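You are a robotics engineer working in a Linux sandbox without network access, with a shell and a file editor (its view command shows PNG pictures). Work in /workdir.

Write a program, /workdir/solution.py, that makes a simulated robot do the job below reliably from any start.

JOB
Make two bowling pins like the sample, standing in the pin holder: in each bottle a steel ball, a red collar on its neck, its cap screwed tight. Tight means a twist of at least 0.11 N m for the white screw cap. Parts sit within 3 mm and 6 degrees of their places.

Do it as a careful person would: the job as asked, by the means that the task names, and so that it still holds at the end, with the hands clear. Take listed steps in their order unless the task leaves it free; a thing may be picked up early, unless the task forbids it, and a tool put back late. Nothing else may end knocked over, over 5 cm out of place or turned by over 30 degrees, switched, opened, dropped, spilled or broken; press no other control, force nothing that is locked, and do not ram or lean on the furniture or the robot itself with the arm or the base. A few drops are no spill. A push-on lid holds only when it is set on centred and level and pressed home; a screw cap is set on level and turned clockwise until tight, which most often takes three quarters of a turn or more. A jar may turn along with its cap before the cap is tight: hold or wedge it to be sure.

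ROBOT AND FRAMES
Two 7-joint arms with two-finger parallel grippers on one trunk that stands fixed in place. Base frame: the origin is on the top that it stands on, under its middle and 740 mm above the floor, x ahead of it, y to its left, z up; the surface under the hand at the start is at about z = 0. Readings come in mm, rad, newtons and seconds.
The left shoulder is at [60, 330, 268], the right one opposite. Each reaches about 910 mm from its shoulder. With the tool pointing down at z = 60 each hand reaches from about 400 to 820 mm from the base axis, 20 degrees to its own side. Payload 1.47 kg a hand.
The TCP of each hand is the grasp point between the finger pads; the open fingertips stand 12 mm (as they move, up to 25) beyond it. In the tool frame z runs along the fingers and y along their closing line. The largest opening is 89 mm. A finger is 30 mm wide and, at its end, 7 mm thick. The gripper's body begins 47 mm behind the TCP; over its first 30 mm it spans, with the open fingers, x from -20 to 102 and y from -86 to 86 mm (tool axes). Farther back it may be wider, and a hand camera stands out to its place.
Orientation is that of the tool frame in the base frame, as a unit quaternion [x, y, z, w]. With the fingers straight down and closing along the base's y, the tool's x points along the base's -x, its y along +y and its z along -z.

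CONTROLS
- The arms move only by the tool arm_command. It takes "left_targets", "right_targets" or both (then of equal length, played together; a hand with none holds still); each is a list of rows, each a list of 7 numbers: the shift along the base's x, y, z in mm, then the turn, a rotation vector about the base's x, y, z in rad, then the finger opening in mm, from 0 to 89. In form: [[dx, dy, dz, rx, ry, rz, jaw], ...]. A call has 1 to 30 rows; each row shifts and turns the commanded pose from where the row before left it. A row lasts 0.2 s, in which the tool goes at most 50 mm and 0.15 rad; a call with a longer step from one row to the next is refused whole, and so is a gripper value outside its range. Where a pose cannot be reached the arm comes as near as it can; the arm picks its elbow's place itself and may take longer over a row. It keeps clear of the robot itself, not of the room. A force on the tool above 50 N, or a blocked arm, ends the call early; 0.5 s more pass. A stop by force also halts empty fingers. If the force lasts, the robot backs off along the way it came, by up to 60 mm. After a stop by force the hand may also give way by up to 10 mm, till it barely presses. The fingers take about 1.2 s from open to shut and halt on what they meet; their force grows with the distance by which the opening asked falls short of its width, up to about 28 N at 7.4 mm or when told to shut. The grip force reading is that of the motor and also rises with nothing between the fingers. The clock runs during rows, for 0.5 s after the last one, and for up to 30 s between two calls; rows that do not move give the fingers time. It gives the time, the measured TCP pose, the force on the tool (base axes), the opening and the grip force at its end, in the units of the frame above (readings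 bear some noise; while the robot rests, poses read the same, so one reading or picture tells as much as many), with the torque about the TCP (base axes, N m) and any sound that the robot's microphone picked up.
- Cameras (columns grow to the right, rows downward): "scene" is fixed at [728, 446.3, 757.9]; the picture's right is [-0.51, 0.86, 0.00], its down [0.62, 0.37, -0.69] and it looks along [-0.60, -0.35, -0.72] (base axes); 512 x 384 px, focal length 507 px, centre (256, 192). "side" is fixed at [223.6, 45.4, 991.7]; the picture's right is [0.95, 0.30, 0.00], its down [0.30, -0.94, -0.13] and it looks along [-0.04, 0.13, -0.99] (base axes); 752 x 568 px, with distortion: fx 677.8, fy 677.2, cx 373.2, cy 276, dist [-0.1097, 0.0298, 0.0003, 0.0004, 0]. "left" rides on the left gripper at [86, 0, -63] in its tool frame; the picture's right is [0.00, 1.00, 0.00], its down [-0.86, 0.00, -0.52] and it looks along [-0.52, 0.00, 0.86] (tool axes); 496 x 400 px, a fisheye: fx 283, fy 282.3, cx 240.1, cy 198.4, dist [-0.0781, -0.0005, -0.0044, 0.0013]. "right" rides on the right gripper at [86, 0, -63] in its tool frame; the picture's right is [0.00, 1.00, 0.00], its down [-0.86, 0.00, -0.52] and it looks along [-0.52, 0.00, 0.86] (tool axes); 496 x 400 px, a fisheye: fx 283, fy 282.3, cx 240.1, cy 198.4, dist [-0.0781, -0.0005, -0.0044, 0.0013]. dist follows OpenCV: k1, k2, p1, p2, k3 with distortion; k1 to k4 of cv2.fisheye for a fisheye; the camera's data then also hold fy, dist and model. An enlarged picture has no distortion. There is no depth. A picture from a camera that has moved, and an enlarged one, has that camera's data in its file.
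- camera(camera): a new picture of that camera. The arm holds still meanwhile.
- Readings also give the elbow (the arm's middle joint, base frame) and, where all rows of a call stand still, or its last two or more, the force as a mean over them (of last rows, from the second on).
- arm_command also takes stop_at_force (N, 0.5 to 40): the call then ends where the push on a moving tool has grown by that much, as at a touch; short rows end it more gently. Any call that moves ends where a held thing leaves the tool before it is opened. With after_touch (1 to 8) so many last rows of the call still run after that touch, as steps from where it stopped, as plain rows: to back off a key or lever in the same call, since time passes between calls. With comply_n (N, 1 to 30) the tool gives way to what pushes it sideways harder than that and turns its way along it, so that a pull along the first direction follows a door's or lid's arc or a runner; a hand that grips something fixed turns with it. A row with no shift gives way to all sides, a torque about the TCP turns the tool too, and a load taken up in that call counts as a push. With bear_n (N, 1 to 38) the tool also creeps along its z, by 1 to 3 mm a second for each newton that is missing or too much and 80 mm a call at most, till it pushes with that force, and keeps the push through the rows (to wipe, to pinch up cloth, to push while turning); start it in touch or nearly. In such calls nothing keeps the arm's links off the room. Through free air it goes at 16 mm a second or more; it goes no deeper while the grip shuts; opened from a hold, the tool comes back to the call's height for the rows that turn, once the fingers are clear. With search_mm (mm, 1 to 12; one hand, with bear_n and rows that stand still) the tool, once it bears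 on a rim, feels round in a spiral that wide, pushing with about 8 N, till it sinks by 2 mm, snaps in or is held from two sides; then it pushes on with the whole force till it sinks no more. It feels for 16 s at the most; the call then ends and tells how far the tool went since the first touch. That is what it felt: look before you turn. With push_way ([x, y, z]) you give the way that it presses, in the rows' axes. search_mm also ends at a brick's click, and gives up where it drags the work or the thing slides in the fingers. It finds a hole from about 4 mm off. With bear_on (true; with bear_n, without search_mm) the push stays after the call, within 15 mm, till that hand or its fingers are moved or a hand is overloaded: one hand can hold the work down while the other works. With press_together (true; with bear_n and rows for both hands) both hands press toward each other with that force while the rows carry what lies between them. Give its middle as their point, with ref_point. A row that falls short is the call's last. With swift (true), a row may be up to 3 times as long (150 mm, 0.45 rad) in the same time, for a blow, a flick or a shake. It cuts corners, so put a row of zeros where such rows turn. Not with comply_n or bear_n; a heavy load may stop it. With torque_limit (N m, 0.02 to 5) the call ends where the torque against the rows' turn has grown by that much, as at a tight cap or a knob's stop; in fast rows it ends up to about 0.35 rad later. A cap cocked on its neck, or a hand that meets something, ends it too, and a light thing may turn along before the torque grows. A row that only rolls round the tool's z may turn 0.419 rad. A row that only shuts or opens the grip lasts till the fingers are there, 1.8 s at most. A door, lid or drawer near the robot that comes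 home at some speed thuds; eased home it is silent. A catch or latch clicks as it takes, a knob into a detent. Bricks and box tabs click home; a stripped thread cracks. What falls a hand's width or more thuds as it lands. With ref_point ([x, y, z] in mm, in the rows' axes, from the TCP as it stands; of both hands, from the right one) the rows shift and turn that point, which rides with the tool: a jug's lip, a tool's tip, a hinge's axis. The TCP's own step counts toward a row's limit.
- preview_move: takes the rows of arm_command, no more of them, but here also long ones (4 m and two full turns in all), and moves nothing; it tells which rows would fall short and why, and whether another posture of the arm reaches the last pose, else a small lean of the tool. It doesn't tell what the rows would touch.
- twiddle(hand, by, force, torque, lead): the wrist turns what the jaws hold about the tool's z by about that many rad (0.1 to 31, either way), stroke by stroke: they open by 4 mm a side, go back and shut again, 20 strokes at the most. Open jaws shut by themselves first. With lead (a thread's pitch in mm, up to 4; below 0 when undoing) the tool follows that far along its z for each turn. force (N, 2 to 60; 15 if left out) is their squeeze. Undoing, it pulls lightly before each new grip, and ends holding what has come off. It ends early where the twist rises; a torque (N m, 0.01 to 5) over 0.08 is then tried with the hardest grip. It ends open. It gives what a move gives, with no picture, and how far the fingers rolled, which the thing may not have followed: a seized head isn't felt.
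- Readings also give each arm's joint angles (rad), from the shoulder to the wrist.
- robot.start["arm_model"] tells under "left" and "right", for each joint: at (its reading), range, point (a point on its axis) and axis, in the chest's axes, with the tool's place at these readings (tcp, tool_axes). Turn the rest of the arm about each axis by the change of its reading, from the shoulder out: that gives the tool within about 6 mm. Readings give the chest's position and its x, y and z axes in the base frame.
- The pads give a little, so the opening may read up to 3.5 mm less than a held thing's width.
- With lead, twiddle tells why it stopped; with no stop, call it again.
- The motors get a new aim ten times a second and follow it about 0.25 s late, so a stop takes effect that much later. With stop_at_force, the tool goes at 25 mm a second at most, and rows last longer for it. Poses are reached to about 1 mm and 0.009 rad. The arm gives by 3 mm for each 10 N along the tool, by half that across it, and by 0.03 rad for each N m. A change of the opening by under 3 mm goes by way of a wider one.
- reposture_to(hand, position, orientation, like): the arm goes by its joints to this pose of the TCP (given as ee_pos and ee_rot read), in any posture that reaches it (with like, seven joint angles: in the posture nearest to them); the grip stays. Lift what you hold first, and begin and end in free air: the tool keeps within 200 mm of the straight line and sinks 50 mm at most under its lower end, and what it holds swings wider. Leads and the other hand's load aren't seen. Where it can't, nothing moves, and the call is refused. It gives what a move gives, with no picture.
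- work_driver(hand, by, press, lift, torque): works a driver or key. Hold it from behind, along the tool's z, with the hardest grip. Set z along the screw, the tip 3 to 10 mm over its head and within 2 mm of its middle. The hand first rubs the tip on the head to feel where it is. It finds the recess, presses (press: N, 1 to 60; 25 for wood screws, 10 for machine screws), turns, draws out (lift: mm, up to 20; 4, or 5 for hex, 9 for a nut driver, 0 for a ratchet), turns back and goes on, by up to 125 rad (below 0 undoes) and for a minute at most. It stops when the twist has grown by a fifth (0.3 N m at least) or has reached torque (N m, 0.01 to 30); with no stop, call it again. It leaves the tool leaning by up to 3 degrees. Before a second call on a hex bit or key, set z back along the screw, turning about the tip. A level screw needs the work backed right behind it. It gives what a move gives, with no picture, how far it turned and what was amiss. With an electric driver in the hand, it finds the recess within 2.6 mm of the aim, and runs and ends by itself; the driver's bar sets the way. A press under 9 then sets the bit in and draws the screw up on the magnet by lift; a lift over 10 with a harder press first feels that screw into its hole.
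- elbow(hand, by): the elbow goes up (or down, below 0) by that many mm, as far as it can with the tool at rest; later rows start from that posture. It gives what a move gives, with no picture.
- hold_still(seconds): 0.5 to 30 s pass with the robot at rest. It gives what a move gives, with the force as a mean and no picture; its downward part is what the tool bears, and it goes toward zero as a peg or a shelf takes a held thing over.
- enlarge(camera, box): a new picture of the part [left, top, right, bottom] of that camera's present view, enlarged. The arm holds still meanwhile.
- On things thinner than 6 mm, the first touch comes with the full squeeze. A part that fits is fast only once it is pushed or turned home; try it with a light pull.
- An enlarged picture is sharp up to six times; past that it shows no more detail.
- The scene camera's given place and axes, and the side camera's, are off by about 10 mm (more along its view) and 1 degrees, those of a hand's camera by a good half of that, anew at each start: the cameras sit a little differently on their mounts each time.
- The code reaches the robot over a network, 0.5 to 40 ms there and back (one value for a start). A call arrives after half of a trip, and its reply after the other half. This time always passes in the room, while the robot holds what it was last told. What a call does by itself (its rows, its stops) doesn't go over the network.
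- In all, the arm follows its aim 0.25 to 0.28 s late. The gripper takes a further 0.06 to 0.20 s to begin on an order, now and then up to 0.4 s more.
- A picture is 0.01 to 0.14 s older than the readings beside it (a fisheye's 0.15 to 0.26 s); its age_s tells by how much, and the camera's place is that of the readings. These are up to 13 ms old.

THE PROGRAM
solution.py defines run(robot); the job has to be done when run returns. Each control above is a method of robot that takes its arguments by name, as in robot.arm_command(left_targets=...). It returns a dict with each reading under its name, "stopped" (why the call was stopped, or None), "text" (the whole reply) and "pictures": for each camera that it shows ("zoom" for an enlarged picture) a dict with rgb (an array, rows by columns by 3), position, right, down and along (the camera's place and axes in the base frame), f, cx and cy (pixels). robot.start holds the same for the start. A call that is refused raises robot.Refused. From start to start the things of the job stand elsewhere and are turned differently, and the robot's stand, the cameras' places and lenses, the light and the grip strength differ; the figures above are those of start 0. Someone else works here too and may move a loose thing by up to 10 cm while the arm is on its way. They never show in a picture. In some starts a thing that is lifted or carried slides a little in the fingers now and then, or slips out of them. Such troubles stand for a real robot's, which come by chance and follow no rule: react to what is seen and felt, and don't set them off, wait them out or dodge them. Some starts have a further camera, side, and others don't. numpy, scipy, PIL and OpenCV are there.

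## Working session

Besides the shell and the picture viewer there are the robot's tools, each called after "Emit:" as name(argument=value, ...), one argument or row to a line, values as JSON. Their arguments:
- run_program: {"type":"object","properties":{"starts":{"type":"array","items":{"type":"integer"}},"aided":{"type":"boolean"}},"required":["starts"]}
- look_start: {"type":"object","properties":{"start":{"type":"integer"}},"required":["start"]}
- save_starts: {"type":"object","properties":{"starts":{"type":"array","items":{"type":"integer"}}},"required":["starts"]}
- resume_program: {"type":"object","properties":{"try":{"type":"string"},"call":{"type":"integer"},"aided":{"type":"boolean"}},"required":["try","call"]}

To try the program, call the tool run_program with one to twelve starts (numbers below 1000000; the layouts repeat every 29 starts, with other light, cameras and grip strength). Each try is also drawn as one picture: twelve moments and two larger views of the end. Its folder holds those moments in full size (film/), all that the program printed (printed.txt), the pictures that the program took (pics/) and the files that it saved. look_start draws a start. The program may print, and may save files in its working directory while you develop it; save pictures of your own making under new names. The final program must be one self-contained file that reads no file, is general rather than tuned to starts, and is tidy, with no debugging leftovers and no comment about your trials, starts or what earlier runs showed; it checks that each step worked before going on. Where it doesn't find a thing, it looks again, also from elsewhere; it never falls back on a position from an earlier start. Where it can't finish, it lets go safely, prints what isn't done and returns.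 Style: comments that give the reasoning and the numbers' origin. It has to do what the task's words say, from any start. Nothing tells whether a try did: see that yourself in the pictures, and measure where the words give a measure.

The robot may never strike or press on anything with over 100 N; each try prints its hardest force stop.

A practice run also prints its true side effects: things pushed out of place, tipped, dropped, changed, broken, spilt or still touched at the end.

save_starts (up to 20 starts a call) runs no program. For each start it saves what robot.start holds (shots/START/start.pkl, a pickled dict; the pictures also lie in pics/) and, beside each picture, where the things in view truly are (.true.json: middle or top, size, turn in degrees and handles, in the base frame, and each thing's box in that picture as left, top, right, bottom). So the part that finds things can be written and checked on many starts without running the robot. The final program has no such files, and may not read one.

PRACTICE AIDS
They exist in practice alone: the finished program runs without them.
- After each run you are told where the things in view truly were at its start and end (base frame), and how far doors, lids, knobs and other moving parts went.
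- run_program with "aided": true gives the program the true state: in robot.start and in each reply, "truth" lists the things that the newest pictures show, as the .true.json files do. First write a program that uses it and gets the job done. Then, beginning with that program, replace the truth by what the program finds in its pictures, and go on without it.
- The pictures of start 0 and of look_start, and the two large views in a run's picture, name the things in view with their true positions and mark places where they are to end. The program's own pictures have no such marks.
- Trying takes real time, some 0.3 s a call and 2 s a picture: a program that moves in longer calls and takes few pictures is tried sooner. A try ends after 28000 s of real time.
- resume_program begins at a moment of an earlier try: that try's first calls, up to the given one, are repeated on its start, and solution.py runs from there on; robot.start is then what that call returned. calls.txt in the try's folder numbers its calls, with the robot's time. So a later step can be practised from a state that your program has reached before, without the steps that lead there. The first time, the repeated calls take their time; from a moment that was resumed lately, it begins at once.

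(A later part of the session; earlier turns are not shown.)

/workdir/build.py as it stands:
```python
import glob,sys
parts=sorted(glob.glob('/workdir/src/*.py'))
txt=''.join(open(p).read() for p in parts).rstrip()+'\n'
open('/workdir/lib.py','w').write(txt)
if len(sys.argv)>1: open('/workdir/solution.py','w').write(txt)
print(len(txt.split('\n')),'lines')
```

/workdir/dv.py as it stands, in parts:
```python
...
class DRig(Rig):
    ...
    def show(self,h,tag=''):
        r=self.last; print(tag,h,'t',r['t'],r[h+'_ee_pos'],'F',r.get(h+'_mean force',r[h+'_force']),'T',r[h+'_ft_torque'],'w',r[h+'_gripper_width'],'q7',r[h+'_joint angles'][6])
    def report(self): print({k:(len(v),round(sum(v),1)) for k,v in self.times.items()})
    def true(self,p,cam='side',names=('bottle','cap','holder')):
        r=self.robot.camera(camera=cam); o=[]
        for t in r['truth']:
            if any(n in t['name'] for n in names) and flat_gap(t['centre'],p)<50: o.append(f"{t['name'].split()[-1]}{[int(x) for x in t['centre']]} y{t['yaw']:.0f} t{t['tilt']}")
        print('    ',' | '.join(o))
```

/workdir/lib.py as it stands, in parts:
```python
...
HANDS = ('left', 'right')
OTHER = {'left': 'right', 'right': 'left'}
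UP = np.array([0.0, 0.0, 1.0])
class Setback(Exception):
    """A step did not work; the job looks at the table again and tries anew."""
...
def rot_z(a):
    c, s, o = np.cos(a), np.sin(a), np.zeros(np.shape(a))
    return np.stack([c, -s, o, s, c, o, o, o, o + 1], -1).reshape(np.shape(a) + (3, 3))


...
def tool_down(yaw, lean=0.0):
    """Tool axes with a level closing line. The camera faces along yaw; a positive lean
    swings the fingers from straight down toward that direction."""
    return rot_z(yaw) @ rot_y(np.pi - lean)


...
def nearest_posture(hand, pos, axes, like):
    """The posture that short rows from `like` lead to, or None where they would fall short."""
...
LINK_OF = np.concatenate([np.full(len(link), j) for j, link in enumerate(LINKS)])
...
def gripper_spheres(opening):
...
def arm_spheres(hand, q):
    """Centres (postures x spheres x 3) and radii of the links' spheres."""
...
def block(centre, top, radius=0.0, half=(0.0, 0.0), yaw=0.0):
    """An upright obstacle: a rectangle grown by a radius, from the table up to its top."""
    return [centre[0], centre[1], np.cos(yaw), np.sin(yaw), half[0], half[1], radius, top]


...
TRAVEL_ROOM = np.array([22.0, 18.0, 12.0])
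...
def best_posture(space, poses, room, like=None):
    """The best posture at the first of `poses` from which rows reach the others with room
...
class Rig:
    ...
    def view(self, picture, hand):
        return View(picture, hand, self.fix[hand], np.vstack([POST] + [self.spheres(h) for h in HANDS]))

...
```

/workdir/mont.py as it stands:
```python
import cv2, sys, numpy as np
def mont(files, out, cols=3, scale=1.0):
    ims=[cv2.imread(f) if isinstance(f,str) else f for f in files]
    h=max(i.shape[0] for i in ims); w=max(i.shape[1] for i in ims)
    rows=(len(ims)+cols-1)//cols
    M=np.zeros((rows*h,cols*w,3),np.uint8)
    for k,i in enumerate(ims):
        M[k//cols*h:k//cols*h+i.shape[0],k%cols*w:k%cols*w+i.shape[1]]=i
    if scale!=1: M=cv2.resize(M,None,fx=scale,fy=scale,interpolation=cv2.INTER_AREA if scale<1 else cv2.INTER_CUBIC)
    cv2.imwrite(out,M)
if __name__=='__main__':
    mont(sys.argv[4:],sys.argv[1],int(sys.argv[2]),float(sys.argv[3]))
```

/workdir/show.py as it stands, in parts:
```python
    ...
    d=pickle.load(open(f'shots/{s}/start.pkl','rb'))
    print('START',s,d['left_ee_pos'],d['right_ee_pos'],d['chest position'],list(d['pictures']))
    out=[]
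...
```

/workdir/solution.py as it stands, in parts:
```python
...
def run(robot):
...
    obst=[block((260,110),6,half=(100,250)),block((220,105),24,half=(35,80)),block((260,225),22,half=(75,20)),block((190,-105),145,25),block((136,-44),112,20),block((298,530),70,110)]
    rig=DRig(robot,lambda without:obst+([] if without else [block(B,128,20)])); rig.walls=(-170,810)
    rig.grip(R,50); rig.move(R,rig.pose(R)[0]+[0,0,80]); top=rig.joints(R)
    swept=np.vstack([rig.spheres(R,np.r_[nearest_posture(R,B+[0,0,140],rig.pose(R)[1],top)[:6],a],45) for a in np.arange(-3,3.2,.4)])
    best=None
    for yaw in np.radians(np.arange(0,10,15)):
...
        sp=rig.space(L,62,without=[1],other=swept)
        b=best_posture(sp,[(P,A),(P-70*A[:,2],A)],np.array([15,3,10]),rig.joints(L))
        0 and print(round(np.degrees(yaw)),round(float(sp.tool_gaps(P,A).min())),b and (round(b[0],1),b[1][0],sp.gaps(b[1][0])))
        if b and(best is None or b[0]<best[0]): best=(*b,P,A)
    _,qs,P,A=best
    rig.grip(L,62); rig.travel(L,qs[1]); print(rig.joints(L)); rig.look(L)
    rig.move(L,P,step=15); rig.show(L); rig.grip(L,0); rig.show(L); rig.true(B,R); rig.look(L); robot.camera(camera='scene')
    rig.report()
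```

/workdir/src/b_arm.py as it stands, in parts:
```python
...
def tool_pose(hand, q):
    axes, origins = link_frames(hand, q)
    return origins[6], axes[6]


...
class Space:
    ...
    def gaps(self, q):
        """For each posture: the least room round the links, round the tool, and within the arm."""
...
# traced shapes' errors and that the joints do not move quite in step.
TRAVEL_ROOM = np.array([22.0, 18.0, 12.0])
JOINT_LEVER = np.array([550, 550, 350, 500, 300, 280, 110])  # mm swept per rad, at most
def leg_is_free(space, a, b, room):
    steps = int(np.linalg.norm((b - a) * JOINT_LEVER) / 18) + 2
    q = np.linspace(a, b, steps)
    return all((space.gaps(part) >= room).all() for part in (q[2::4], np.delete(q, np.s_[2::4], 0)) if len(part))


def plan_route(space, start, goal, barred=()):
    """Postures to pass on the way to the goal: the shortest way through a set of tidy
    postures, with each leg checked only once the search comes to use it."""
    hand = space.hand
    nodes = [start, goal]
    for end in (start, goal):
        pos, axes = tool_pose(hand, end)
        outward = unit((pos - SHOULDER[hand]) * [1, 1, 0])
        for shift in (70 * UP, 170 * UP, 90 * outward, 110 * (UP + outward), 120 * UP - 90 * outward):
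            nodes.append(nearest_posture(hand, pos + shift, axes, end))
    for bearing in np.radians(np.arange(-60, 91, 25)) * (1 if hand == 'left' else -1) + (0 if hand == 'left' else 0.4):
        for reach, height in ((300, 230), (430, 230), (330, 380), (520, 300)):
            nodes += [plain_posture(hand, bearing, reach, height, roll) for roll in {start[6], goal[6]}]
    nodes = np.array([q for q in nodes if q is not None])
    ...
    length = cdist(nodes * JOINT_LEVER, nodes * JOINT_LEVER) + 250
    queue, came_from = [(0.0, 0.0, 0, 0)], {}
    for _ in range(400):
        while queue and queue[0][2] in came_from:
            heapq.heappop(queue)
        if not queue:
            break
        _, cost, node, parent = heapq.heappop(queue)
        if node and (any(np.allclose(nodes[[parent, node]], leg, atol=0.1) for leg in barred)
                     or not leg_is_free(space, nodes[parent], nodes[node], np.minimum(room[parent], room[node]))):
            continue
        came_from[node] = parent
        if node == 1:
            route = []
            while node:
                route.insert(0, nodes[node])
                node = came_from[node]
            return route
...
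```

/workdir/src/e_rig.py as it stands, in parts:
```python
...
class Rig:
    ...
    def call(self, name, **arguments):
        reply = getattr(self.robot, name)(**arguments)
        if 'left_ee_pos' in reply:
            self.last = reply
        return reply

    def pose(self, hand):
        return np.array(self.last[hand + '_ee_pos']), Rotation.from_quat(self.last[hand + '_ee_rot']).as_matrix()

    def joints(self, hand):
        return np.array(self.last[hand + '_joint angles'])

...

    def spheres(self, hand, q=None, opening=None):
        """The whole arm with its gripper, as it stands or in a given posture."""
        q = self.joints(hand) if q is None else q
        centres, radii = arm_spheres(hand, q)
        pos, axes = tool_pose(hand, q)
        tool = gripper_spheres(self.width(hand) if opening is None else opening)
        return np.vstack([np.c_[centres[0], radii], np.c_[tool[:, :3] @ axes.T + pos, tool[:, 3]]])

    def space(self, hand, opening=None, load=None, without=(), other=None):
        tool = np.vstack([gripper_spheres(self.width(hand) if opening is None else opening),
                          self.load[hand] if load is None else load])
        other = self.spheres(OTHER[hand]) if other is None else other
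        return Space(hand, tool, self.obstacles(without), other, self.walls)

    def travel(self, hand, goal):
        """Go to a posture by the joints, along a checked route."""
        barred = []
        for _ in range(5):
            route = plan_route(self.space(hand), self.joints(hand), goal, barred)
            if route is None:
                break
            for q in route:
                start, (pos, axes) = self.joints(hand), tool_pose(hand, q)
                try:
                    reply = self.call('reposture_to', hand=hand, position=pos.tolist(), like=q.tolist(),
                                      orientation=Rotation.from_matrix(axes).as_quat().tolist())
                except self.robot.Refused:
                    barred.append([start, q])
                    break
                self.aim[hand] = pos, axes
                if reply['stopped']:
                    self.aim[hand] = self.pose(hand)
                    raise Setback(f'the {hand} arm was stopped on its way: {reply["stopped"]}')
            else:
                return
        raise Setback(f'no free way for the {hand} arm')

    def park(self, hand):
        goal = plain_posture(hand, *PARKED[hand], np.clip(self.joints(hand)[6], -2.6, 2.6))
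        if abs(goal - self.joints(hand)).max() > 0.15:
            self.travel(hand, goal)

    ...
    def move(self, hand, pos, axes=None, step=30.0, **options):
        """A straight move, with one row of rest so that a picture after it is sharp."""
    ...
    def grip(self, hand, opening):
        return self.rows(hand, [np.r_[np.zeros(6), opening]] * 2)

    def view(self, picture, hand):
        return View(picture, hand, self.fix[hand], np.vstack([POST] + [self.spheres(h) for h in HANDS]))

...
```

Emit:
resume_program(
  try="016_start25",
  call=114,
  aided=true,
)

```text
start 25: the program crashed; ended at 140 s after 12 calls; force stops 0; side effects: none; picture: runs/021_start25/film.png
truly, at the start (base frame, mm): empty white bottle middle [399.0, -32.0, 56.0], turned -49.0 degrees; steel ball middle [377.0, 277.0, 8.0], turned -126.0 degrees; red collar middle [113.0, 230.0, 5.0], turned 71.0 degrees; empty white bottle middle [136.0, -44.0, 56.0], turned 14.0 degrees; steel ball middle [395.0, 76.0, 8.0], turned -104.0 degrees; red collar middle [344.0, 99.0, 11.0], turned -97.0 degrees; white screw cap middle [256.0, 278.0, 16.0], turned -14.0 degrees; white screw cap middle [149.0, 85.0, 13.0], turned 60.0 degrees; red t-shirt middle [298.0, 530.0, 22.0]; pin work board middle [260.0, 110.0, 73.0], turned 90.0 degrees; pin holder middle [220.0, 110.0, 15.0], turned 90.0 degrees
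truly, at the end (base frame, mm): empty white bottle middle [222.0, 148.0, 68.0], turned -83.0 degrees; steel ball middle [377.0, 277.0, 8.0], turned -126.0 degrees; red collar middle [113.0, 230.0, 5.0], turned 71.0 degrees; empty white bottle middle [136.0, -44.0, 56.0], turned 14.0 degrees; red collar middle [222.0, 147.0, 101.0], turned -133.0 degrees; white screw cap middle [222.0, 148.0, 119.0], turned -100.0 degrees; white screw cap middle [148.0, 85.0, 13.0], turned 60.0 degrees; pin holder middle [220.0, 105.0, 15.0], turned 90.0 degrees; pin work board middle [260.0, 110.0, 73.0], turned 90.0 degrees; red t-shirt middle [298.0, 530.0, 22.0]; folded t-shirt middle [39.0, 500.0, 31.0], turned 91.0 degrees; folded t-shirt middle [39.0, 508.0, 10.0], turned 89.0 degrees
   REFUSED reposture_to it found no way there; nothing moved [-0.24  1.11  0.67  1.66  0.09  1.98 -2.51] [302. 148.  75.] from [-0.73 -0.3   0.29  2.2   0.09  1.23  2.66]
   REFUSED reposture_to it found no way there; nothing moved [-0.24  1.11  0.67  1.66  0.09  1.98 -2.51] [302. 148.  75.] from [-0.74 -0.3   0.28  2.01  0.08  1.43  2.66]
   REFUSED reposture_to it found no way there; nothing moved [-0.24  1.11  0.67  1.66  0.09  1.98 -2.51] [302. 148.  75.] from [-0.74 -0.26  0.27  1.77  0.07  1.63  2.67]
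   REFUSED reposture_to it found no way there; nothing moved [-0.24  1.11  0.67  1.66  0.09  1.98 -2.51] [302. 148.  75.] from [-0.71  0.06  0.32  1.43 -0.02  1.65  2.75]
   REFUSED reposture_to it found no way there; nothing moved [-0.24  1.11  0.67  1.66  0.09  1.98 -2.51] [302. 148.  75.] from [-0.67  0.14 -0.03  1.66  0.    1.34  2.75]
Traceback (most recent call last):
  File "solution.py", line 17, in run
    rig.grip(L,62); rig.travel(L,qs[1]); print(rig.joints(L)); rig.look(L)
                    ~~~~~~~~~~^^^^^^^^^
  File "/workdir/lib.py", line 468, in travel
    raise Setback(f'no free way for the {hand} arm')
lib.Setback: no free way for the left arm
```

```bash
cd /workdir; d=$(ls -d runs/021*); head -8 $d/printed.txt
```

```text
   REFUSED reposture_to it found no way there; nothing moved [-0.24  1.11  0.67  1.66  0.09  1.98 -2.51] [302. 148.  75.] from [-0.73 -0.3   0.29  2.2   0.09  1.23  2.66]
   REFUSED reposture_to it found no way there; nothing moved [-0.24  1.11  0.67  1.66  0.09  1.98 -2.51] [302. 148.  75.] from [-0.74 -0.3   0.28  2.01  0.08  1.43  2.66]
   REFUSED reposture_to it found no way there; nothing moved [-0.24  1.11  0.67  1.66  0.09  1.98 -2.51] [302. 148.  75.] from [-0.74 -0.26  0.27  1.77  0.07  1.63  2.67]
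   REFUSED reposture_to it found no way there; nothing moved [-0.24  1.11  0.67  1.66  0.09  1.98 -2.51] [302. 148.  75.] from [-0.71  0.06  0.32  1.43 -0.02  1.65  2.75]
   REFUSED reposture_to it found no way there; nothing moved [-0.24  1.11  0.67  1.66  0.09  1.98 -2.51] [302. 148.  75.] from [-0.67  0.14 -0.03  1.66  0.    1.34  2.75]
Traceback (most recent call last):
```

```bash
cd /workdir; python3 - <<'EOF'
s=open('src/e_rig.py').read()
a=s.index("    def travel("); b=s.index("    def park(")
s=s[:a]+'''    def hop(self, hand, goal):
        """One checked leg. The robot refuses wide swings, so those are made in halves."""
        start, (pos, axes) = self.joints(hand), tool_pose(hand, goal)
        try:
            reply = self.call('reposture_to', hand=hand, position=pos.tolist(), like=goal.tolist(),
                              orientation=Rotation.from_matrix(axes).as_quat().tolist())
        except self.robot.Refused:
            if abs(goal - start).max() < 0.5:
                return False
            return self.hop(hand, (start + goal) / 2) and self.hop(hand, goal)
        self.aim[hand] = self.pose(hand) if reply['stopped'] else (pos, axes)
        if reply['stopped']:
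            raise Setback(f'the {hand} arm was stopped on its way: {reply["stopped"]}')
        return True

    def travel(self, hand, goal):
        """Go to a posture by the joints, along a checked route."""
        for _ in range(3):
            route = plan_route(self.space(hand), self.joints(hand), goal)
            if route and all(self.hop(hand, q) for q in route):
                return
        raise Setback(f'no free way for the {hand} arm')

'''+s[b:]
open('src/e_rig.py','w').write(s)
s=open('src/b_arm.py').read()
s=s.replace("start, goal, barred=()):","start, goal):").replace("""        if node and (any(np.allclose(nodes[[parent, node]], leg, atol=0.1) for leg in barred)
                     or not leg_is_free(space, nodes[parent], nodes[node], np.minimum(room[parent], room[node]))):""","""        if node and not leg_is_free(space, nodes[parent], nodes[node], np.minimum(room[parent], room[node])):""")
open('src/b_arm.py','w').write(s)
s=open('solution.py').read()
s=s.replace("rig.grip(L,62); rig.travel(L,qs[1]);","""rig.grip(L,62)
    try: rig.travel(L,qs[1])
    except Setback as e: print(e); rig.show(L); rig.move(L,P-70*A[:,2],A)
   """)
s=s.replace("    rig.report()","""    rig.move(R,B+[0,0,142]); rig.show(R); print(robot.preview_move(right_targets=[[0,0,0,0,0,-2.,50],[0,0,0,0,0,2.,50],[0,0,0,0,0,2.,50]])['text'][:500]); rig.grip(R,0); rig.show(R); rig.show(L); rig.true(B,R)
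    robot.camera(camera='scene')
    rig.report()""")
open('solution.py','w').write(s)
EOF
python3 build.py
```

```text
504 lines
```

Emit:
resume_program(
  try="016_start25",
  call=114,
  aided=true,
)

```text
start 25: the program ran to its end; ended at 156 s after 31 calls; force stops 1, the hardest at 51 N; side effects: pin collar2 is still touched; picture: runs/022_start25/film.png
truly, at the start (base frame, mm): empty white bottle middle [399.0, -32.0, 56.0], turned -49.0 degrees; steel ball middle [377.0, 277.0, 8.0], turned -126.0 degrees; red collar middle [113.0, 230.0, 5.0], turned 71.0 degrees; empty white bottle middle [136.0, -44.0, 56.0], turned 14.0 degrees; steel ball middle [395.0, 76.0, 8.0], turned -104.0 degrees; red collar middle [344.0, 99.0, 11.0], turned -97.0 degrees; white screw cap middle [256.0, 278.0, 16.0], turned -14.0 degrees; white screw cap middle [149.0, 85.0, 13.0], turned 60.0 degrees; red t-shirt middle [298.0, 530.0, 22.0]; pin work board middle [260.0, 110.0, 73.0], turned 90.0 degrees; pin holder middle [220.0, 110.0, 15.0], turned 90.0 degrees
truly, at the end (base frame, mm): empty white bottle middle [203.0, 138.0, 68.0], turned -77.0 degrees; steel ball middle [377.0, 277.0, 8.0], turned -126.0 degrees; red collar middle [113.0, 230.0, 5.0], turned 71.0 degrees; empty white bottle middle [136.0, -44.0, 56.0], turned 14.0 degrees; red collar middle [203.0, 138.0, 101.0], turned -135.0 degrees; white screw cap middle [205.0, 138.0, 119.0], turned -91.0 degrees; white screw cap middle [148.0, 84.0, 13.0], turned 58.0 degrees; pin holder middle [205.0, 96.0, 15.0], turned 93.0 degrees; pin work board middle [258.0, 109.0, 73.0], turned 90.0 degrees; red t-shirt middle [298.0, 530.0, 22.0]; folded t-shirt middle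 [39.0, 500.0, 31.0], turned 91.0 degrees; folded t-shirt middle [39.0, 508.0, 10.0], turned 89.0 degrees
0.51  0.41  0.5   1.93  0.09  1.6   0.08]
   REFUSED reposture_to it found no way there; nothing moved [-0.37  0.76  0.59  1.8   0.09  1.79 -1.22] [361. 210.  94.] from [-0.51  0.41  0.5   1.93  0.09  1.6   0.08]
   REFUSED reposture_to it found no way there; nothing moved [-0.44  0.58  0.54  1.87  0.09  1.7  -0.57] [387. 250. 109.] from [-0.51  0.41  0.5   1.93  0.09  1.6   0.08]
   REFUSED reposture_to it found no way there; nothing moved [-0.47  0.5   0.52  1.9   0.09  1.65 -0.25] [398. 272. 119.] from [-0.51  0.41  0.5   1.93  0.09  1.6   0.08]
   REFUSED reposture_to it found no way there; nothing moved [-0.24  1.11  0.67  1.66  0.09  1.98 -2.51] [302. 148.  75.] from [-0.51  0.41  0.5   1.93  0.09  1.6   0.08]
   REFUSED reposture_to it found no way there; nothing moved [-0.37  0.76  0.59  1.8   0.09  1.79 -1.22] [361. 210.  94.] from [-0.51  0.41  0.5   1.93  0.09  1.6   0.08]
   REFUSED reposture_to it found no way there; nothing moved [-0.44  0.58  0.54  1.87  0.09  1.7  -0.57] [387. 250. 109.] from [-0.51  0.41  0.5   1.93  0.09  1.6   0.08]
   REFUSED reposture_to it found no way there; nothing moved [-0.47  0.5   0.52  1.9   0.09  1.65 -0.25] [398. 272. 119.] from [-0.51  0.41  0.5   1.93  0.09  1.6   0.08]
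no free way for the left arm
 left t 138.4 [408.2, 294.2, 129.9] F [-0.3, 0.1, 0.3] T [0.02, 0.0, -0.02] w 62.1 q7 0.079
   < arm_command ['left hand out of reach, approached as far as the arm can: row 16 (row 16: the arm would meet the other arm; short by 8.0 mm and 0.122 rad)']
[-0.27  0.75  0.3   1.84  0.39  1.87 -1.57]
 left t 146.9 [234.2, 149.9, 79.9] F [6.5, 3.7, 15.1] T [-0.07, 0.3, -0.04] w 65.4 q7 -1.634
 left t 152.6 [237.6, 151.7, 86.1] F [13.38, 8.43, 35.78] T [-0.36, 0.71, -0.15] w 47.7 q7 -1.634
     bottle[201, 136, 68] y-78 t4 | cap[200, 133, 119] y-95 t4
 right t 155.1 [224.3, 150.0, 150.0] F [-1.4, -2.2, 13.5] T [-0.1, 0.18, -0.05] w 51.2 q7 -0.585
every row is in reach
   < arm_command ['stopped in row 1 (left hand): the force on the tool passed its limit at 51 N (the readings are from after the stop) (hand on the other arm); the commanded pose is now the measured one']
 right t 155.9 [221.5, 151.0, 153.0] F [-0.97, -2.6, 13.29] T [-0.15, 0.26, -0.04] w 15.9 q7 -0.588
 left t 155.9 [241.1, 155.5, 86.3] F [14.86, 18.24, 44.61] T [-0.04, 0.14, 0.04] w 38.6 q7 -1.632
     bottle[203, 138, 68] y-78 t1 | cap[204, 138, 118] y-92 t1
{'arm_command': (8, 49.1), 'reposture_to': (1, 6.9), 'hold_still': (2, 5.5), 'camera': (2, 4.8)}
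```

```bash
cd /workdir; d=$(ls -d runs/022*); head -4 $d/printed.txt;  python3 mont.py v/a.png 3 1 $(ls $d/pics/*.png | tail -6); tail -3 $d/calls.txt
```

```text
   REFUSED reposture_to it found no way there; nothing moved [-0.24  1.11  0.67  1.66  0.09  1.98 -2.51] [302. 148.  75.] from [-0.73 -0.3   0.29  2.2   0.09  1.23  2.66]
   REFUSED reposture_to it found no way there; nothing moved [-0.24  1.11  0.67  1.66  0.09  1.98 -2.51] [302. 148.  75.] from [-0.51  0.41  0.5   1.93  0.09  1.6   0.08]
   REFUSED reposture_to it found no way there; nothing moved [-0.37  0.76  0.59  1.8   0.09  1.79 -1.22] [361. 210.  94.] from [-0.51  0.41  0.5   1.93  0.09  1.6   0.08]
   REFUSED reposture_to it found no way there; nothing moved [-0.44  0.58  0.54  1.87  0.09  1.7  -0.57] [387. 250. 109.] from [-0.51  0.41  0.5   1.93  0.09  1.6   0.08]
130 155.9 s arm_command
131 155.9 s camera
132 155.9 s camera
```

View /workdir/v/a.png

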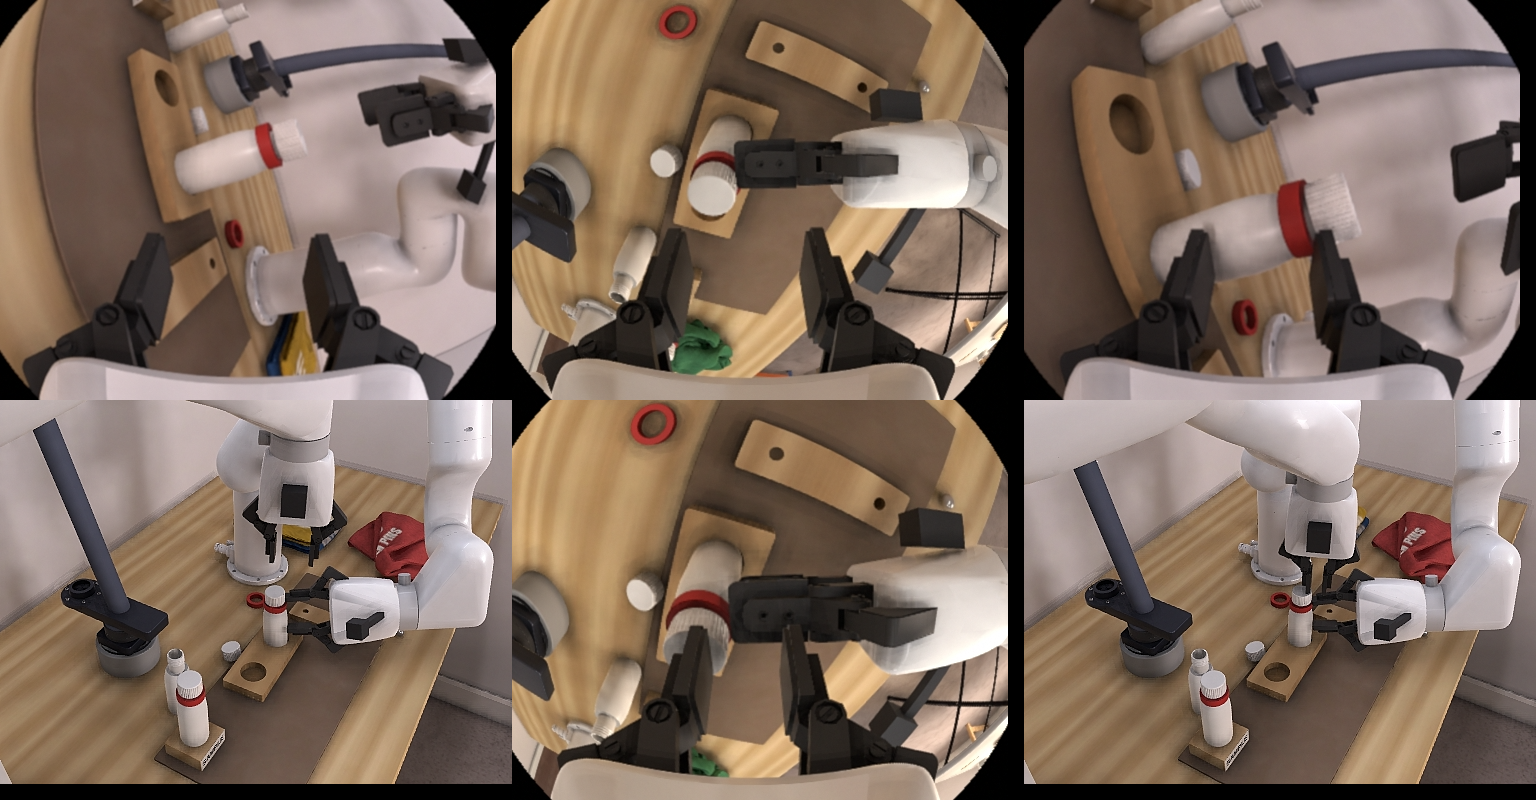

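```bash
cd /workdir; cat > t8.py <<'EOF'
from lib import *
np.set_printoptions(precision=2,suppress=True,linewidth=150)
def sph(h,q,w):
    c,r=arm_spheres(h,q); p,R=tool_pose(h,q); g=gripper_spheres(w)
    return np.vstack([np.c_[c[0],r],np.c_[g[:,:3]@R.T+p,g[:,3]]])
names=[f'L{j}' for j in LINK_OF]+['finger']*42+['body']*8+['rear','flange','cam','boom','boom']
def gap(ql,qr,wl=62,wr=50):
    a,b=sph('left',ql,wl),sph('right',qr,wr); D=cdist(a[:,:3],b[:,:3])-a[:,3:]-b[:,3]
    best={}
    for i,j in zip(*np.unravel_index(np.argsort(D,None)[:600],D.shape)): best.setdefault((names[i],names[j]),round(D[i,j]))
    return list(best.items())[:5]
if __name__=='__main__':
    qr=np.array([1.068,0.218,0.188,2.047,-0.054,0.874,-0.567]); p,R=tool_pose('right',qr); qr=nearest_posture('right',np.array([221,148,212.]),R,qr)
    for ql in ([-0.27,0.75,0.3,1.84,0.39,1.87,-1.57],[-0.47,0.5,0.52,1.9,0.09,1.65,-0.25],[-0.51,0.41,0.5,1.93,0.09,1.6,0.08],[-0.24,1.11,0.67,1.66,0.09,1.98,-2.51]):
        print(gap(np.array(ql),qr),tool_pose('left',np.array(ql))[1][:,0])
EOF
python3 t8.py
```

```text
[(('L1', 'cam'), 17), (('L1', 'boom'), 30), (('L0', 'cam'), 53), (('L1', 'flange'), 61), (('L1', 'body'), 68)] [ 0.36 -0.85  0.39]
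[(('L1', 'cam'), 28), (('L0', 'cam'), 42), (('L1', 'boom'), 43), (('L0', 'boom'), 65), (('L1', 'flange'), 72)] [ 0.66 -0.41 -0.63]
[(('L1', 'cam'), 29), (('L0', 'cam'), 40), (('L1', 'boom'), 46), (('L0', 'boom'), 63), (('L1', 'flange'), 73)] [ 0.72 -0.02 -0.69]
[(('L1', 'cam'), -6), (('L1', 'boom'), 14), (('L0', 'cam'), 55), (('L1', 'body'), 64), (('L1', 'flange'), 67)] [-0.01 -0.    1.  ]
```

```bash
cd /workdir; cat >> dv.py <<'EOF'
SURVEY={'right':[((230,-20,290),0,0),((290,40,300),80,-15),((330,120,280),180,10),((250,150,290),-90,-15)],
 'left':[((320,250,290),0,-15),((310,380,290),60,0),((340,470,280),180,10),((260,520,290),-90,-15)]}
def survey(rig):
    out=[]
    for h in('right','left'):
        rig.park(OTHER[h]); todo=[]
        for p,yaw,lean in SURVEY[h]:
            sp=rig.space(h)
            c=[best_posture(sp,[(np.array(p,float),tool_down(np.radians(yaw+d),np.radians(lean)))],TRAVEL_ROOM) for d in(0,)]
            c=[b for b in c if b]
            if c: todo.append(min(c,key=lambda b:b[0])[1][0])
            else: print('no posture',h,p)
        while todo:
            q=todo.pop(int(np.argmin([abs(q-rig.joints(h)).max() for q in todo])))
            rig.travel(h,q); time.sleep(0.3); r=rig.call('camera',camera=h)
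            out.append(dict(hand=h,pic=r['pictures'][h],truth=r.get('truth'),robot=rig.view(r['pictures'][h],h).robot,last={k:v for k,v in rig.last.items() if k.startswith(HANDS)}))
    pickle.dump(out,open('survey.pkl','wb'))
    return out
EOF
cat > solution.py <<'EOF'
import sys; sys.path.insert(0,'/workdir')
from dv import *
import t8
def run(robot):
    print(time.strftime('%X'))
    B=np.array([340,60.,200]); R,L='right','left'
    rig=DRig(robot,lambda without:[block((300,200),150,half=(250,500))])
    survey(rig); rig.report(); print(time.strftime('%X'))
    rig.grip(R,40); rig.grip(L,39)
    A=tool_down(0.3,-np.pi/2); P=B+[0,0,75]-10*A[:,2]
    b=best_posture(rig.space(L),[(P,A)],np.array([30,20,10]),rig.joints(L)); rig.park(R); rig.travel(L,b[1][0]); rig.show(L)
    T=tool_down(np.pi)
    b=best_posture(rig.space(R),[(B+[0,0,220],tool_down(-np.pi/2))],np.array([30,20,10])); rig.travel(R,b[1][0]); rig.show(R)
    q0=rig.joints(R); p0,R0=rig.pose(R)
    for turn in np.arange(-2.4,2.5,0.4):
        if abs(q0[6]-turn)>2.9: continue
        rows=[[0,0,0,0,0,turn,40],[0,0,-50,0,0,0,40]]+[[0,0,-5,0,0,0,40]]*16
        tx=robot.preview_move(right_targets=rows)['text']
        import re
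        m=re.search(r'row (\d+)',tx); z=170-5*(int(m.group(1))-2) if m else 90
        q=nearest_posture(R,B+[0,0,z],rot_z(turn)@R0,q0+[0,0,0,0,0,0,-turn])
        print(round(turn,1),z,tx[:70].replace('\n',' '),t8.gap(rig.joints(L),q,39,40)[:3] if q is not None else None)
    robot.camera(camera='scene'); rig.report(); print(time.strftime('%X'))
EOF
```

```text
(no output)
```

Emit:
run_program(
  starts=[2,20,3],
  aided=true,
)

```text
start 2: the program ran to its end; ended at 40 s after 36 calls; force stops 0; side effects: none; picture: runs/023_start2/film.png
truly, at the start (base frame, mm): empty white bottle middle [454.0, 65.0, 56.0], turned -126.0 degrees; steel ball middle [340.0, 349.0, 14.0], turned 63.0 degrees; red collar middle [454.0, 195.0, 5.0], turned 43.0 degrees; empty white bottle middle [479.0, 144.0, 19.0], turned 88.0 degrees; steel ball middle [271.0, 504.0, 8.0], turned -69.0 degrees; red collar middle [453.0, 315.0, 5.0], turned 167.0 degrees; white screw cap middle [168.0, -16.0, 10.0], turned 125.0 degrees; white screw cap middle [313.0, -28.0, 16.0], turned -54.0 degrees; red t-shirt middle [348.0, 580.0, 22.0]; pin work board middle [310.0, 160.0, 73.0], turned 90.0 degrees; pin holder middle [270.0, 160.0, 15.0], turned 90.0 degrees; folded t-shirt middle [89.0, 550.0, 31.0], turned 91.0 degrees; green long-sleeved shirt middle [319.0, -251.0, 26.0]; folded t-shirt middle [90.0, 558.0, 10.0], turned 89.0 degrees
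truly, at the end (base frame, mm): empty white bottle middle [454.0, 65.0, 56.0], turned -126.0 degrees; steel ball middle [340.0, 349.0, 14.0], turned 63.0 degrees; red collar middle [454.0, 195.0, 5.0], turned 43.0 degrees; empty white bottle middle [479.0, 144.0, 19.0], turned 88.0 degrees; steel ball middle [271.0, 504.0, 8.0], turned -69.0 degrees; red collar middle [453.0, 315.0, 5.0], turned 167.0 degrees; white screw cap middle [168.0, -16.0, 10.0], turned 125.0 degrees; white screw cap middle [313.0, -28.0, 16.0], turned -54.0 degrees; pin work board middle [310.0, 160.0, 73.0], turned 90.0 degrees; pin holder middle [270.0, 160.0, 15.0], turned 90.0 degrees; green long-sleeved shirt middle [319.0, -251.0, 26.0]
19:41:37
{'reposture_to': (11, 44.8), 'camera': (8, 27.7)}
19:42:53
 left t 34.9 [349.1, 63.3, 275.3] F [-0.6, -0.5, -0.1] T [-0.01, 0.01, 0.0] w 39.1 q7 -2.48
 right t 39.4 [339.9, 59.7, 419.7] F [0.1, 0.0, 0.3] T [-0.06, -0.01, -0.02] w 40.6 q7 -0.616
-2.4 90 every row is in reach [(('finger', 'finger'), -5), (('cam', 'finger'), 14), (('cam', 'body'), 15)]
-2.0 90 every row is in reach [(('finger', 'finger'), -10), (('cam', 'cam'), 21), (('cam', 'body'), 23)]
-1.6 90 every row is in reach [(('cam', 'cam'), -13), (('finger', 'finger'), -9), (('cam', 'boom'), 3)]
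-1.2 90 every row is in reach [(('cam', 'cam'), -37), (('finger', 'finger'), -11), (('cam', 'boom'), -8)]
-0.8 90 every row is in reach [(('finger', 'finger'), -11), (('cam', 'cam'), -3), (('cam', 'boom'), 10)]
-0.4 90 every row is in reach [(('finger', 'finger'), -11), (('cam', 'body'), 20), (('body', 'finger'), 23)]
-0.0 90 every row is in reach [(('finger', 'finger'), -4), (('cam', 'finger'), 10), (('cam', 'body'), 14)]
0.4 90 every row is in reach [(('finger', 'finger'), 2), (('cam', 'finger'), 5), (('cam', 'body'), 14)]
0.8 90 every row is in reach [(('finger', 'finger'), -6), (('cam', 'finger'), 16), (('cam', 'body'), 21)]
1.2 90 every row is in reach [(('finger', 'finger'), -9), (('cam', 'rear'), 23), (('body', 'finger'), 26)]
1.6 90 every row is in reach [(('finger', 'finger'), -10), (('cam', 'rear'), 11)]
2.0 90 every row is in reach [(('finger', 'finger'), -12), (('cam', 'rear'), 9)]
{'reposture_to': (13, 56.6), 'camera': (8, 27.7), 'arm_command': (2, 5.1)}
19:43:18

start 20: the program ran to its end; ended at 41 s after 36 calls; force stops 0; side effects: none; picture: runs/023_start20/film.png
truly, at the start (base frame, mm): empty white bottle middle [428.0, 41.0, 19.0], turned -77.0 degrees; steel ball middle [84.0, 135.0, 8.0], turned -62.0 degrees; red collar middle [294.0, 336.0, 11.0], turned 37.0 degrees; empty white bottle middle [415.0, -88.0, 56.0], turned -164.0 degrees; steel ball middle [148.0, -6.0, 8.0], turned -75.0 degrees; red collar middle [57.0, 134.0, 5.0], turned 159.0 degrees; white screw cap middle [140.0, 188.0, 10.0], turned -33.0 degrees; white screw cap middle [402.0, 82.0, 10.0], turned -36.0 degrees; red t-shirt middle [298.0, 530.0, 22.0]; pin work board middle [260.0, 110.0, 73.0], turned 90.0 degrees; pin holder middle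 [220.0, 110.0, 15.0], turned 90.0 degrees
truly, at the end (base frame, mm): empty white bottle middle [428.0, 41.0, 19.0], turned -77.0 degrees; steel ball middle [84.0, 135.0, 8.0], turned -62.0 degrees; red collar middle [294.0, 336.0, 11.0], turned 37.0 degrees; empty white bottle middle [415.0, -88.0, 56.0], turned -164.0 degrees; steel ball middle [148.0, -6.0, 8.0], turned -75.0 degrees; red collar middle [57.0, 134.0, 5.0], turned 159.0 degrees; white screw cap middle [140.0, 188.0, 10.0], turned -33.0 degrees; white screw cap middle [402.0, 82.0, 10.0], turned -36.0 degrees; pin work board middle [260.0, 110.0, 73.0], turned 90.0 degrees; pin holder middle [220.0, 110.0, 15.0], turned 90.0 degrees; green long-sleeved shirt middle [269.0, -301.0, 26.0]
19:41:36
{'reposture_to': (11, 44.3), 'camera': (8, 26.0)}
19:42:51
 left t 35.2 [350.0, 62.9, 275.2] F [0.7, 0.4, -0.5] T [0.03, -0.01, 0.03] w 38.5 q7 -2.478
 right t 40.4 [340.1, 59.8, 420.5] F [-0.4, 0.1, 0.8] T [0.01, 0.04, 0.01] w 40.4 q7 -0.62
-2.4 90 every row is in reach [(('finger', 'finger'), -7), (('cam', 'finger'), 14), (('cam', 'body'), 15)]
-2.0 90 every row is in reach [(('finger', 'finger'), -11), (('cam', 'cam'), 20), (('cam', 'body'), 22)]
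-1.6 90 every row is in reach [(('cam', 'cam'), -14), (('finger', 'finger'), -9), (('cam', 'boom'), 2)]
-1.2 90 every row is in reach [(('cam', 'cam'), -36), (('finger', 'finger'), -11), (('cam', 'boom'), -8)]
-0.8 90 every row is in reach [(('finger', 'finger'), -12), (('cam', 'cam'), -2), (('cam', 'boom'), 10)]
-0.4 90 every row is in reach [(('finger', 'finger'), -10), (('cam', 'body'), 19), (('body', 'finger'), 23)]
-0.0 90 every row is in reach [(('finger', 'finger'), -3), (('cam', 'finger'), 9), (('cam', 'body'), 13)]
0.4 90 every row is in reach [(('finger', 'finger'), 2), (('cam', 'finger'), 5), (('cam', 'body'), 14)]
0.8 90 every row is in reach [(('finger', 'finger'), -7), (('cam', 'finger'), 17), (('cam', 'body'), 21)]
1.2 90 every row is in reach [(('finger', 'finger'), -10), (('cam', 'rear'), 23), (('body', 'finger'), 25)]
1.6 90 every row is in reach [(('finger', 'finger'), -10), (('cam', 'rear'), 11)]
2.0 90 every row is in reach [(('finger', 'finger'), -12), (('cam', 'rear'), 10)]
{'reposture_to': (13, 57.7), 'camera': (8, 26.0), 'arm_command': (2, 5.8)}
19:43:18

start 3: the program ran to its end; ended at 42 s after 36 calls; force stops 0; side effects: none; picture: runs/023_start3/film.png
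truly, at the start (base frame, mm): empty white bottle middle [403.0, 145.0, 56.0], turned -33.0 degrees; steel ball middle [275.0, 322.0, 24.0], turned 157.0 degrees; red collar middle [265.0, 310.0, 11.0], turned 90.0 degrees; empty white bottle middle [416.0, 240.0, 56.0], turned -29.0 degrees; steel ball middle [319.0, 102.0, 14.0], turned 108.0 degrees; red collar middle [363.0, 328.0, 10.0], turned 77.0 degrees; white screw cap middle [325.0, 10.0, 16.0], turned -15.0 degrees; white screw cap middle [96.0, 141.0, 10.0], turned 164.0 degrees; red t-shirt middle [298.0, 530.0, 22.0]; pin work board middle [260.0, 110.0, 73.0], turned 90.0 degrees; pin holder middle [220.0, 110.0, 15.0], turned 90.0 degrees
truly, at the end (base frame, mm): empty white bottle middle [403.0, 145.0, 56.0], turned -33.0 degrees; steel ball middle [275.0, 322.0, 24.0], turned 157.0 degrees; red collar middle [265.0, 310.0, 11.0], turned 90.0 degrees; empty white bottle middle [416.0, 240.0, 56.0], turned -29.0 degrees; steel ball middle [319.0, 102.0, 14.0], turned 108.0 degrees; red collar middle [363.0, 328.0, 10.0], turned 77.0 degrees; white screw cap middle [325.0, 10.0, 16.0], turned -15.0 degrees; white screw cap middle [96.0, 141.0, 10.0], turned 164.0 degrees; pin work board middle [260.0, 110.0, 73.0], turned 90.0 degrees; pin holder middle [220.0, 110.0, 15.0], turned 90.0 degrees; green long-sleeved shirt middle [269.0, -301.0, 26.0]
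19:41:35
{'reposture_to': (11, 48.1), 'camera': (8, 27.5)}
19:42:55
 left t 36.9 [349.7, 62.3, 275.1] F [0.4, 0.3, 0.4] T [0.01, -0.01, -0.03] w 38.9 q7 -2.477
 right t 41.4 [340.2, 59.6, 419.5] F [0.7, 0.6, 0.7] T [0.02, -0.02, 0.0] w 39.8 q7 -0.625
-2.4 90 every row is in reach [(('finger', 'finger'), -7), (('cam', 'finger'), 15), (('cam', 'body'), 16)]
-2.0 90 every row is in reach [(('finger', 'finger'), -11), (('cam', 'cam'), 20), (('cam', 'body'), 23)]
-1.6 90 every row is in reach [(('cam', 'cam'), -14), (('finger', 'finger'), -9), (('cam', 'boom'), 3)]
-1.2 90 every row is in reach [(('cam', 'cam'), -36), (('finger', 'finger'), -11), (('cam', 'boom'), -7)]
-0.8 90 every row is in reach [(('finger', 'finger'), -12), (('cam', 'cam'), -1), (('cam', 'boom'), 11)]
-0.4 90 every row is in reach [(('finger', 'finger'), -10), (('cam', 'body'), 20), (('body', 'finger'), 23)]
-0.0 90 every row is in reach [(('finger', 'finger'), -3), (('cam', 'finger'), 9), (('cam', 'body'), 14)]
0.4 90 every row is in reach [(('finger', 'finger'), 1), (('cam', 'finger'), 5), (('cam', 'body'), 14)]
0.8 90 every row is in reach [(('finger', 'finger'), -7), (('cam', 'finger'), 17), (('cam', 'body'), 21)]
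1.2 90 every row is in reach [(('finger', 'finger'), -9), (('cam', 'rear'), 23), (('body', 'finger'), 26)]
1.6 90 every row is in reach [(('finger', 'finger'), -10), (('cam', 'rear'), 12)]
2.0 90 every row is in reach [(('finger', 'finger'), -12), (('cam', 'rear'), 10)]
{'reposture_to': (13, 60.5), 'camera': (8, 27.5), 'arm_command': (2, 5.0)}
19:43:20
```

```bash
cd /workdir; for d in runs/023*; do grep -E "^[0-9][0-9]:|^\{" $d/printed.txt; done; cat runs/023_start2/printed.txt | cut -c1-200
```

```text
19:41:37
{'reposture_to': (11, 44.8), 'camera': (8, 27.7)}
19:42:53
{'reposture_to': (13, 56.6), 'camera': (8, 27.7), 'arm_command': (2, 5.1)}
19:43:18
19:41:36
{'reposture_to': (11, 44.3), 'camera': (8, 26.0)}
19:42:51
{'reposture_to': (13, 57.7), 'camera': (8, 26.0), 'arm_command': (2, 5.8)}
19:43:18
19:41:35
{'reposture_to': (11, 48.1), 'camera': (8, 27.5)}
19:42:55
{'reposture_to': (13, 60.5), 'camera': (8, 27.5), 'arm_command': (2, 5.0)}
19:43:20
19:41:37
{'reposture_to': (11, 44.8), 'camera': (8, 27.7)}
19:42:53
 left t 34.9 [349.1, 63.3, 275.3] F [-0.6, -0.5, -0.1] T [-0.01, 0.01, 0.0] w 39.1 q7 -2.48
 right t 39.4 [339.9, 59.7, 419.7] F [0.1, 0.0, 0.3] T [-0.06, -0.01, -0.02] w 40.6 q7 -0.616
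-2.4 90 every row is in reach [(('finger', 'finger'), -5), (('cam', 'finger'), 14), (('cam', 'body'), 15)]
-2.0 90 every row is in reach [(('finger', 'finger'), -10), (('cam', 'cam'), 21), (('cam', 'body'), 23)]
-1.6 90 every row is in reach [(('cam', 'cam'), -13), (('finger', 'finger'), -9), (('cam', 'boom'), 3)]
-1.2 90 every row is in reach [(('cam', 'cam'), -37), (('finger', 'finger'), -11), (('cam', 'boom'), -8)]
-0.8 90 every row is in reach [(('finger', 'finger'), -11), (('cam', 'cam'), -3), (('cam', 'boom'), 10)]
-0.4 90 every row is in reach [(('finger', 'finger'), -11), (('cam', 'body'), 20), (('body', 'finger'), 23)]
-0.0 90 every row is in reach [(('finger', 'finger'), -4), (('cam', 'finger'), 10), (('cam', 'body'), 14)]
0.4 90 every row is in reach [(('finger', 'finger'), 2), (('cam', 'finger'), 5), (('cam', 'body'), 14)]
0.8 90 every row is in reach [(('finger', 'finger'), -6), (('cam', 'finger'), 16), (('cam', 'body'), 21)]
1.2 90 every row is in reach [(('finger', 'finger'), -9), (('cam', 'rear'), 23), (('body', 'finger'), 26)]
1.6 90 every row is in reach [(('finger', 'finger'), -10), (('cam', 'rear'), 11)]
2.0 90 every row is in reach [(('finger', 'finger'), -12), (('cam', 'rear'), 9)]
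{'reposture_to': (13, 56.6), 'camera': (8, 27.7), 'arm_command': (2, 5.1)}
19:43:18
```

```bash
cd /workdir; python3 - <<'EOF'
s=open('src/e_rig.py').read()
s=s.replace('''        """The whole arm with its gripper, as it stands or in a given posture."""''','''        """The whole arm with its gripper, as it stands or in a given posture. The links
        are padded by the margin at which the robot itself halts the other arm."""''')
s=s.replace("np.c_[centres[0], radii], np.c_[tool","np.c_[centres[0], radii + pad], np.c_[tool").replace("def spheres(self, hand, q=None, opening=None):","def spheres(self, hand, q=None, opening=None, pad=20):").replace("[self.spheres(h) for h in HANDS]","[self.spheres(h, pad=0) for h in HANDS]")
open('src/e_rig.py','w').write(s)
s=open('src/b_arm.py').read()
s=s.replace("TRAVEL_ROOM = np.array([22.0, 18.0, 12.0])","TRAVEL_ROOM = np.array([22.0, 18.0, 30.0])")
open('src/b_arm.py','w').write(s)
EOF
python3 build.py
cat > solution.py <<'EOF'
import sys; sys.path.insert(0,'/workdir')
from dv import *
def run(robot):
    B=np.array([222,148.,0]); R,L='right','left'
    obst=[block((260,110),6,half=(100,250)),block((220,105),24,half=(35,80)),block((260,225),22,half=(75,20)),block((190,-105),145,25),block((136,-44),112,20),block((298,530),70,110)]
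    rig=DRig(robot,lambda without:obst+([] if without else [block(B,128,20)])); rig.walls=(-170,810)
    rig.grip(R,42); rig.move(R,B+[0,0,200]); rig.rows(R,[[0,0,0,0,0,0.4,42]]*5); top=rig.joints(R); rig.show(R)
    qt=nearest_posture(R,B+[0,0,140],rig.pose(R)[1],top)
    swept=np.vstack([rig.spheres(R,np.r_[qt[:6],a],42) for a in np.arange(-2.7,2.6,.4)]+[rig.spheres(R)])
    best=None
    for yaw in np.radians([-30,0,20]):
        A=tool_down(yaw,-np.pi/2); P=B+[0,0,75]-10*A[:,2]
        sp=rig.space(L,62,without=[1],other=swept)
        b=best_posture(sp,[(P,A),(P-70*A[:,2],A),(P-70*A[:,2]+30*UP,A)],np.array([15,3,20]),rig.joints(L))
        print(round(np.degrees(yaw)),b and (round(b[0],1),b[1][0],sp.gaps(b[1][0])))
        if b and(best is None or b[0]<best[0]): best=(*b,P,A)
    _,qs,P,A=best
    rig.grip(L,62); rig.travel(L,qs[2]); rig.show(L)
    rig.move(L,P-70*A[:,2]); rig.move(L,P,step=15); rig.show(L); rig.grip(L,0); rig.show(L); rig.true(B,R)
    rig.move(R,B+[0,0,141]); rig.show(R); rig.grip(R,0); rig.show(R); rig.show(L); rig.true(B,R); robot.camera(camera='scene')
    rig.rows(R,[[0,0,0,0,0,-0.4,0]]*4,bear_n=4,torque_limit=0.1); rig.show(R); rig.true(B,R)
    for i in range(24):
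        r=rig.rows(R,[[0,0,0,0,0,-0.07,0]],bear_n=4); print(r['right_joint angles'][6],r['right_ee_pos'][2],r['right_ft_torque'][2],r['left_ft_torque'][2],end=' | ')
        if i%8==7: rig.true(B,R)
    rig.report()
EOF
```

```text
505 lines
```

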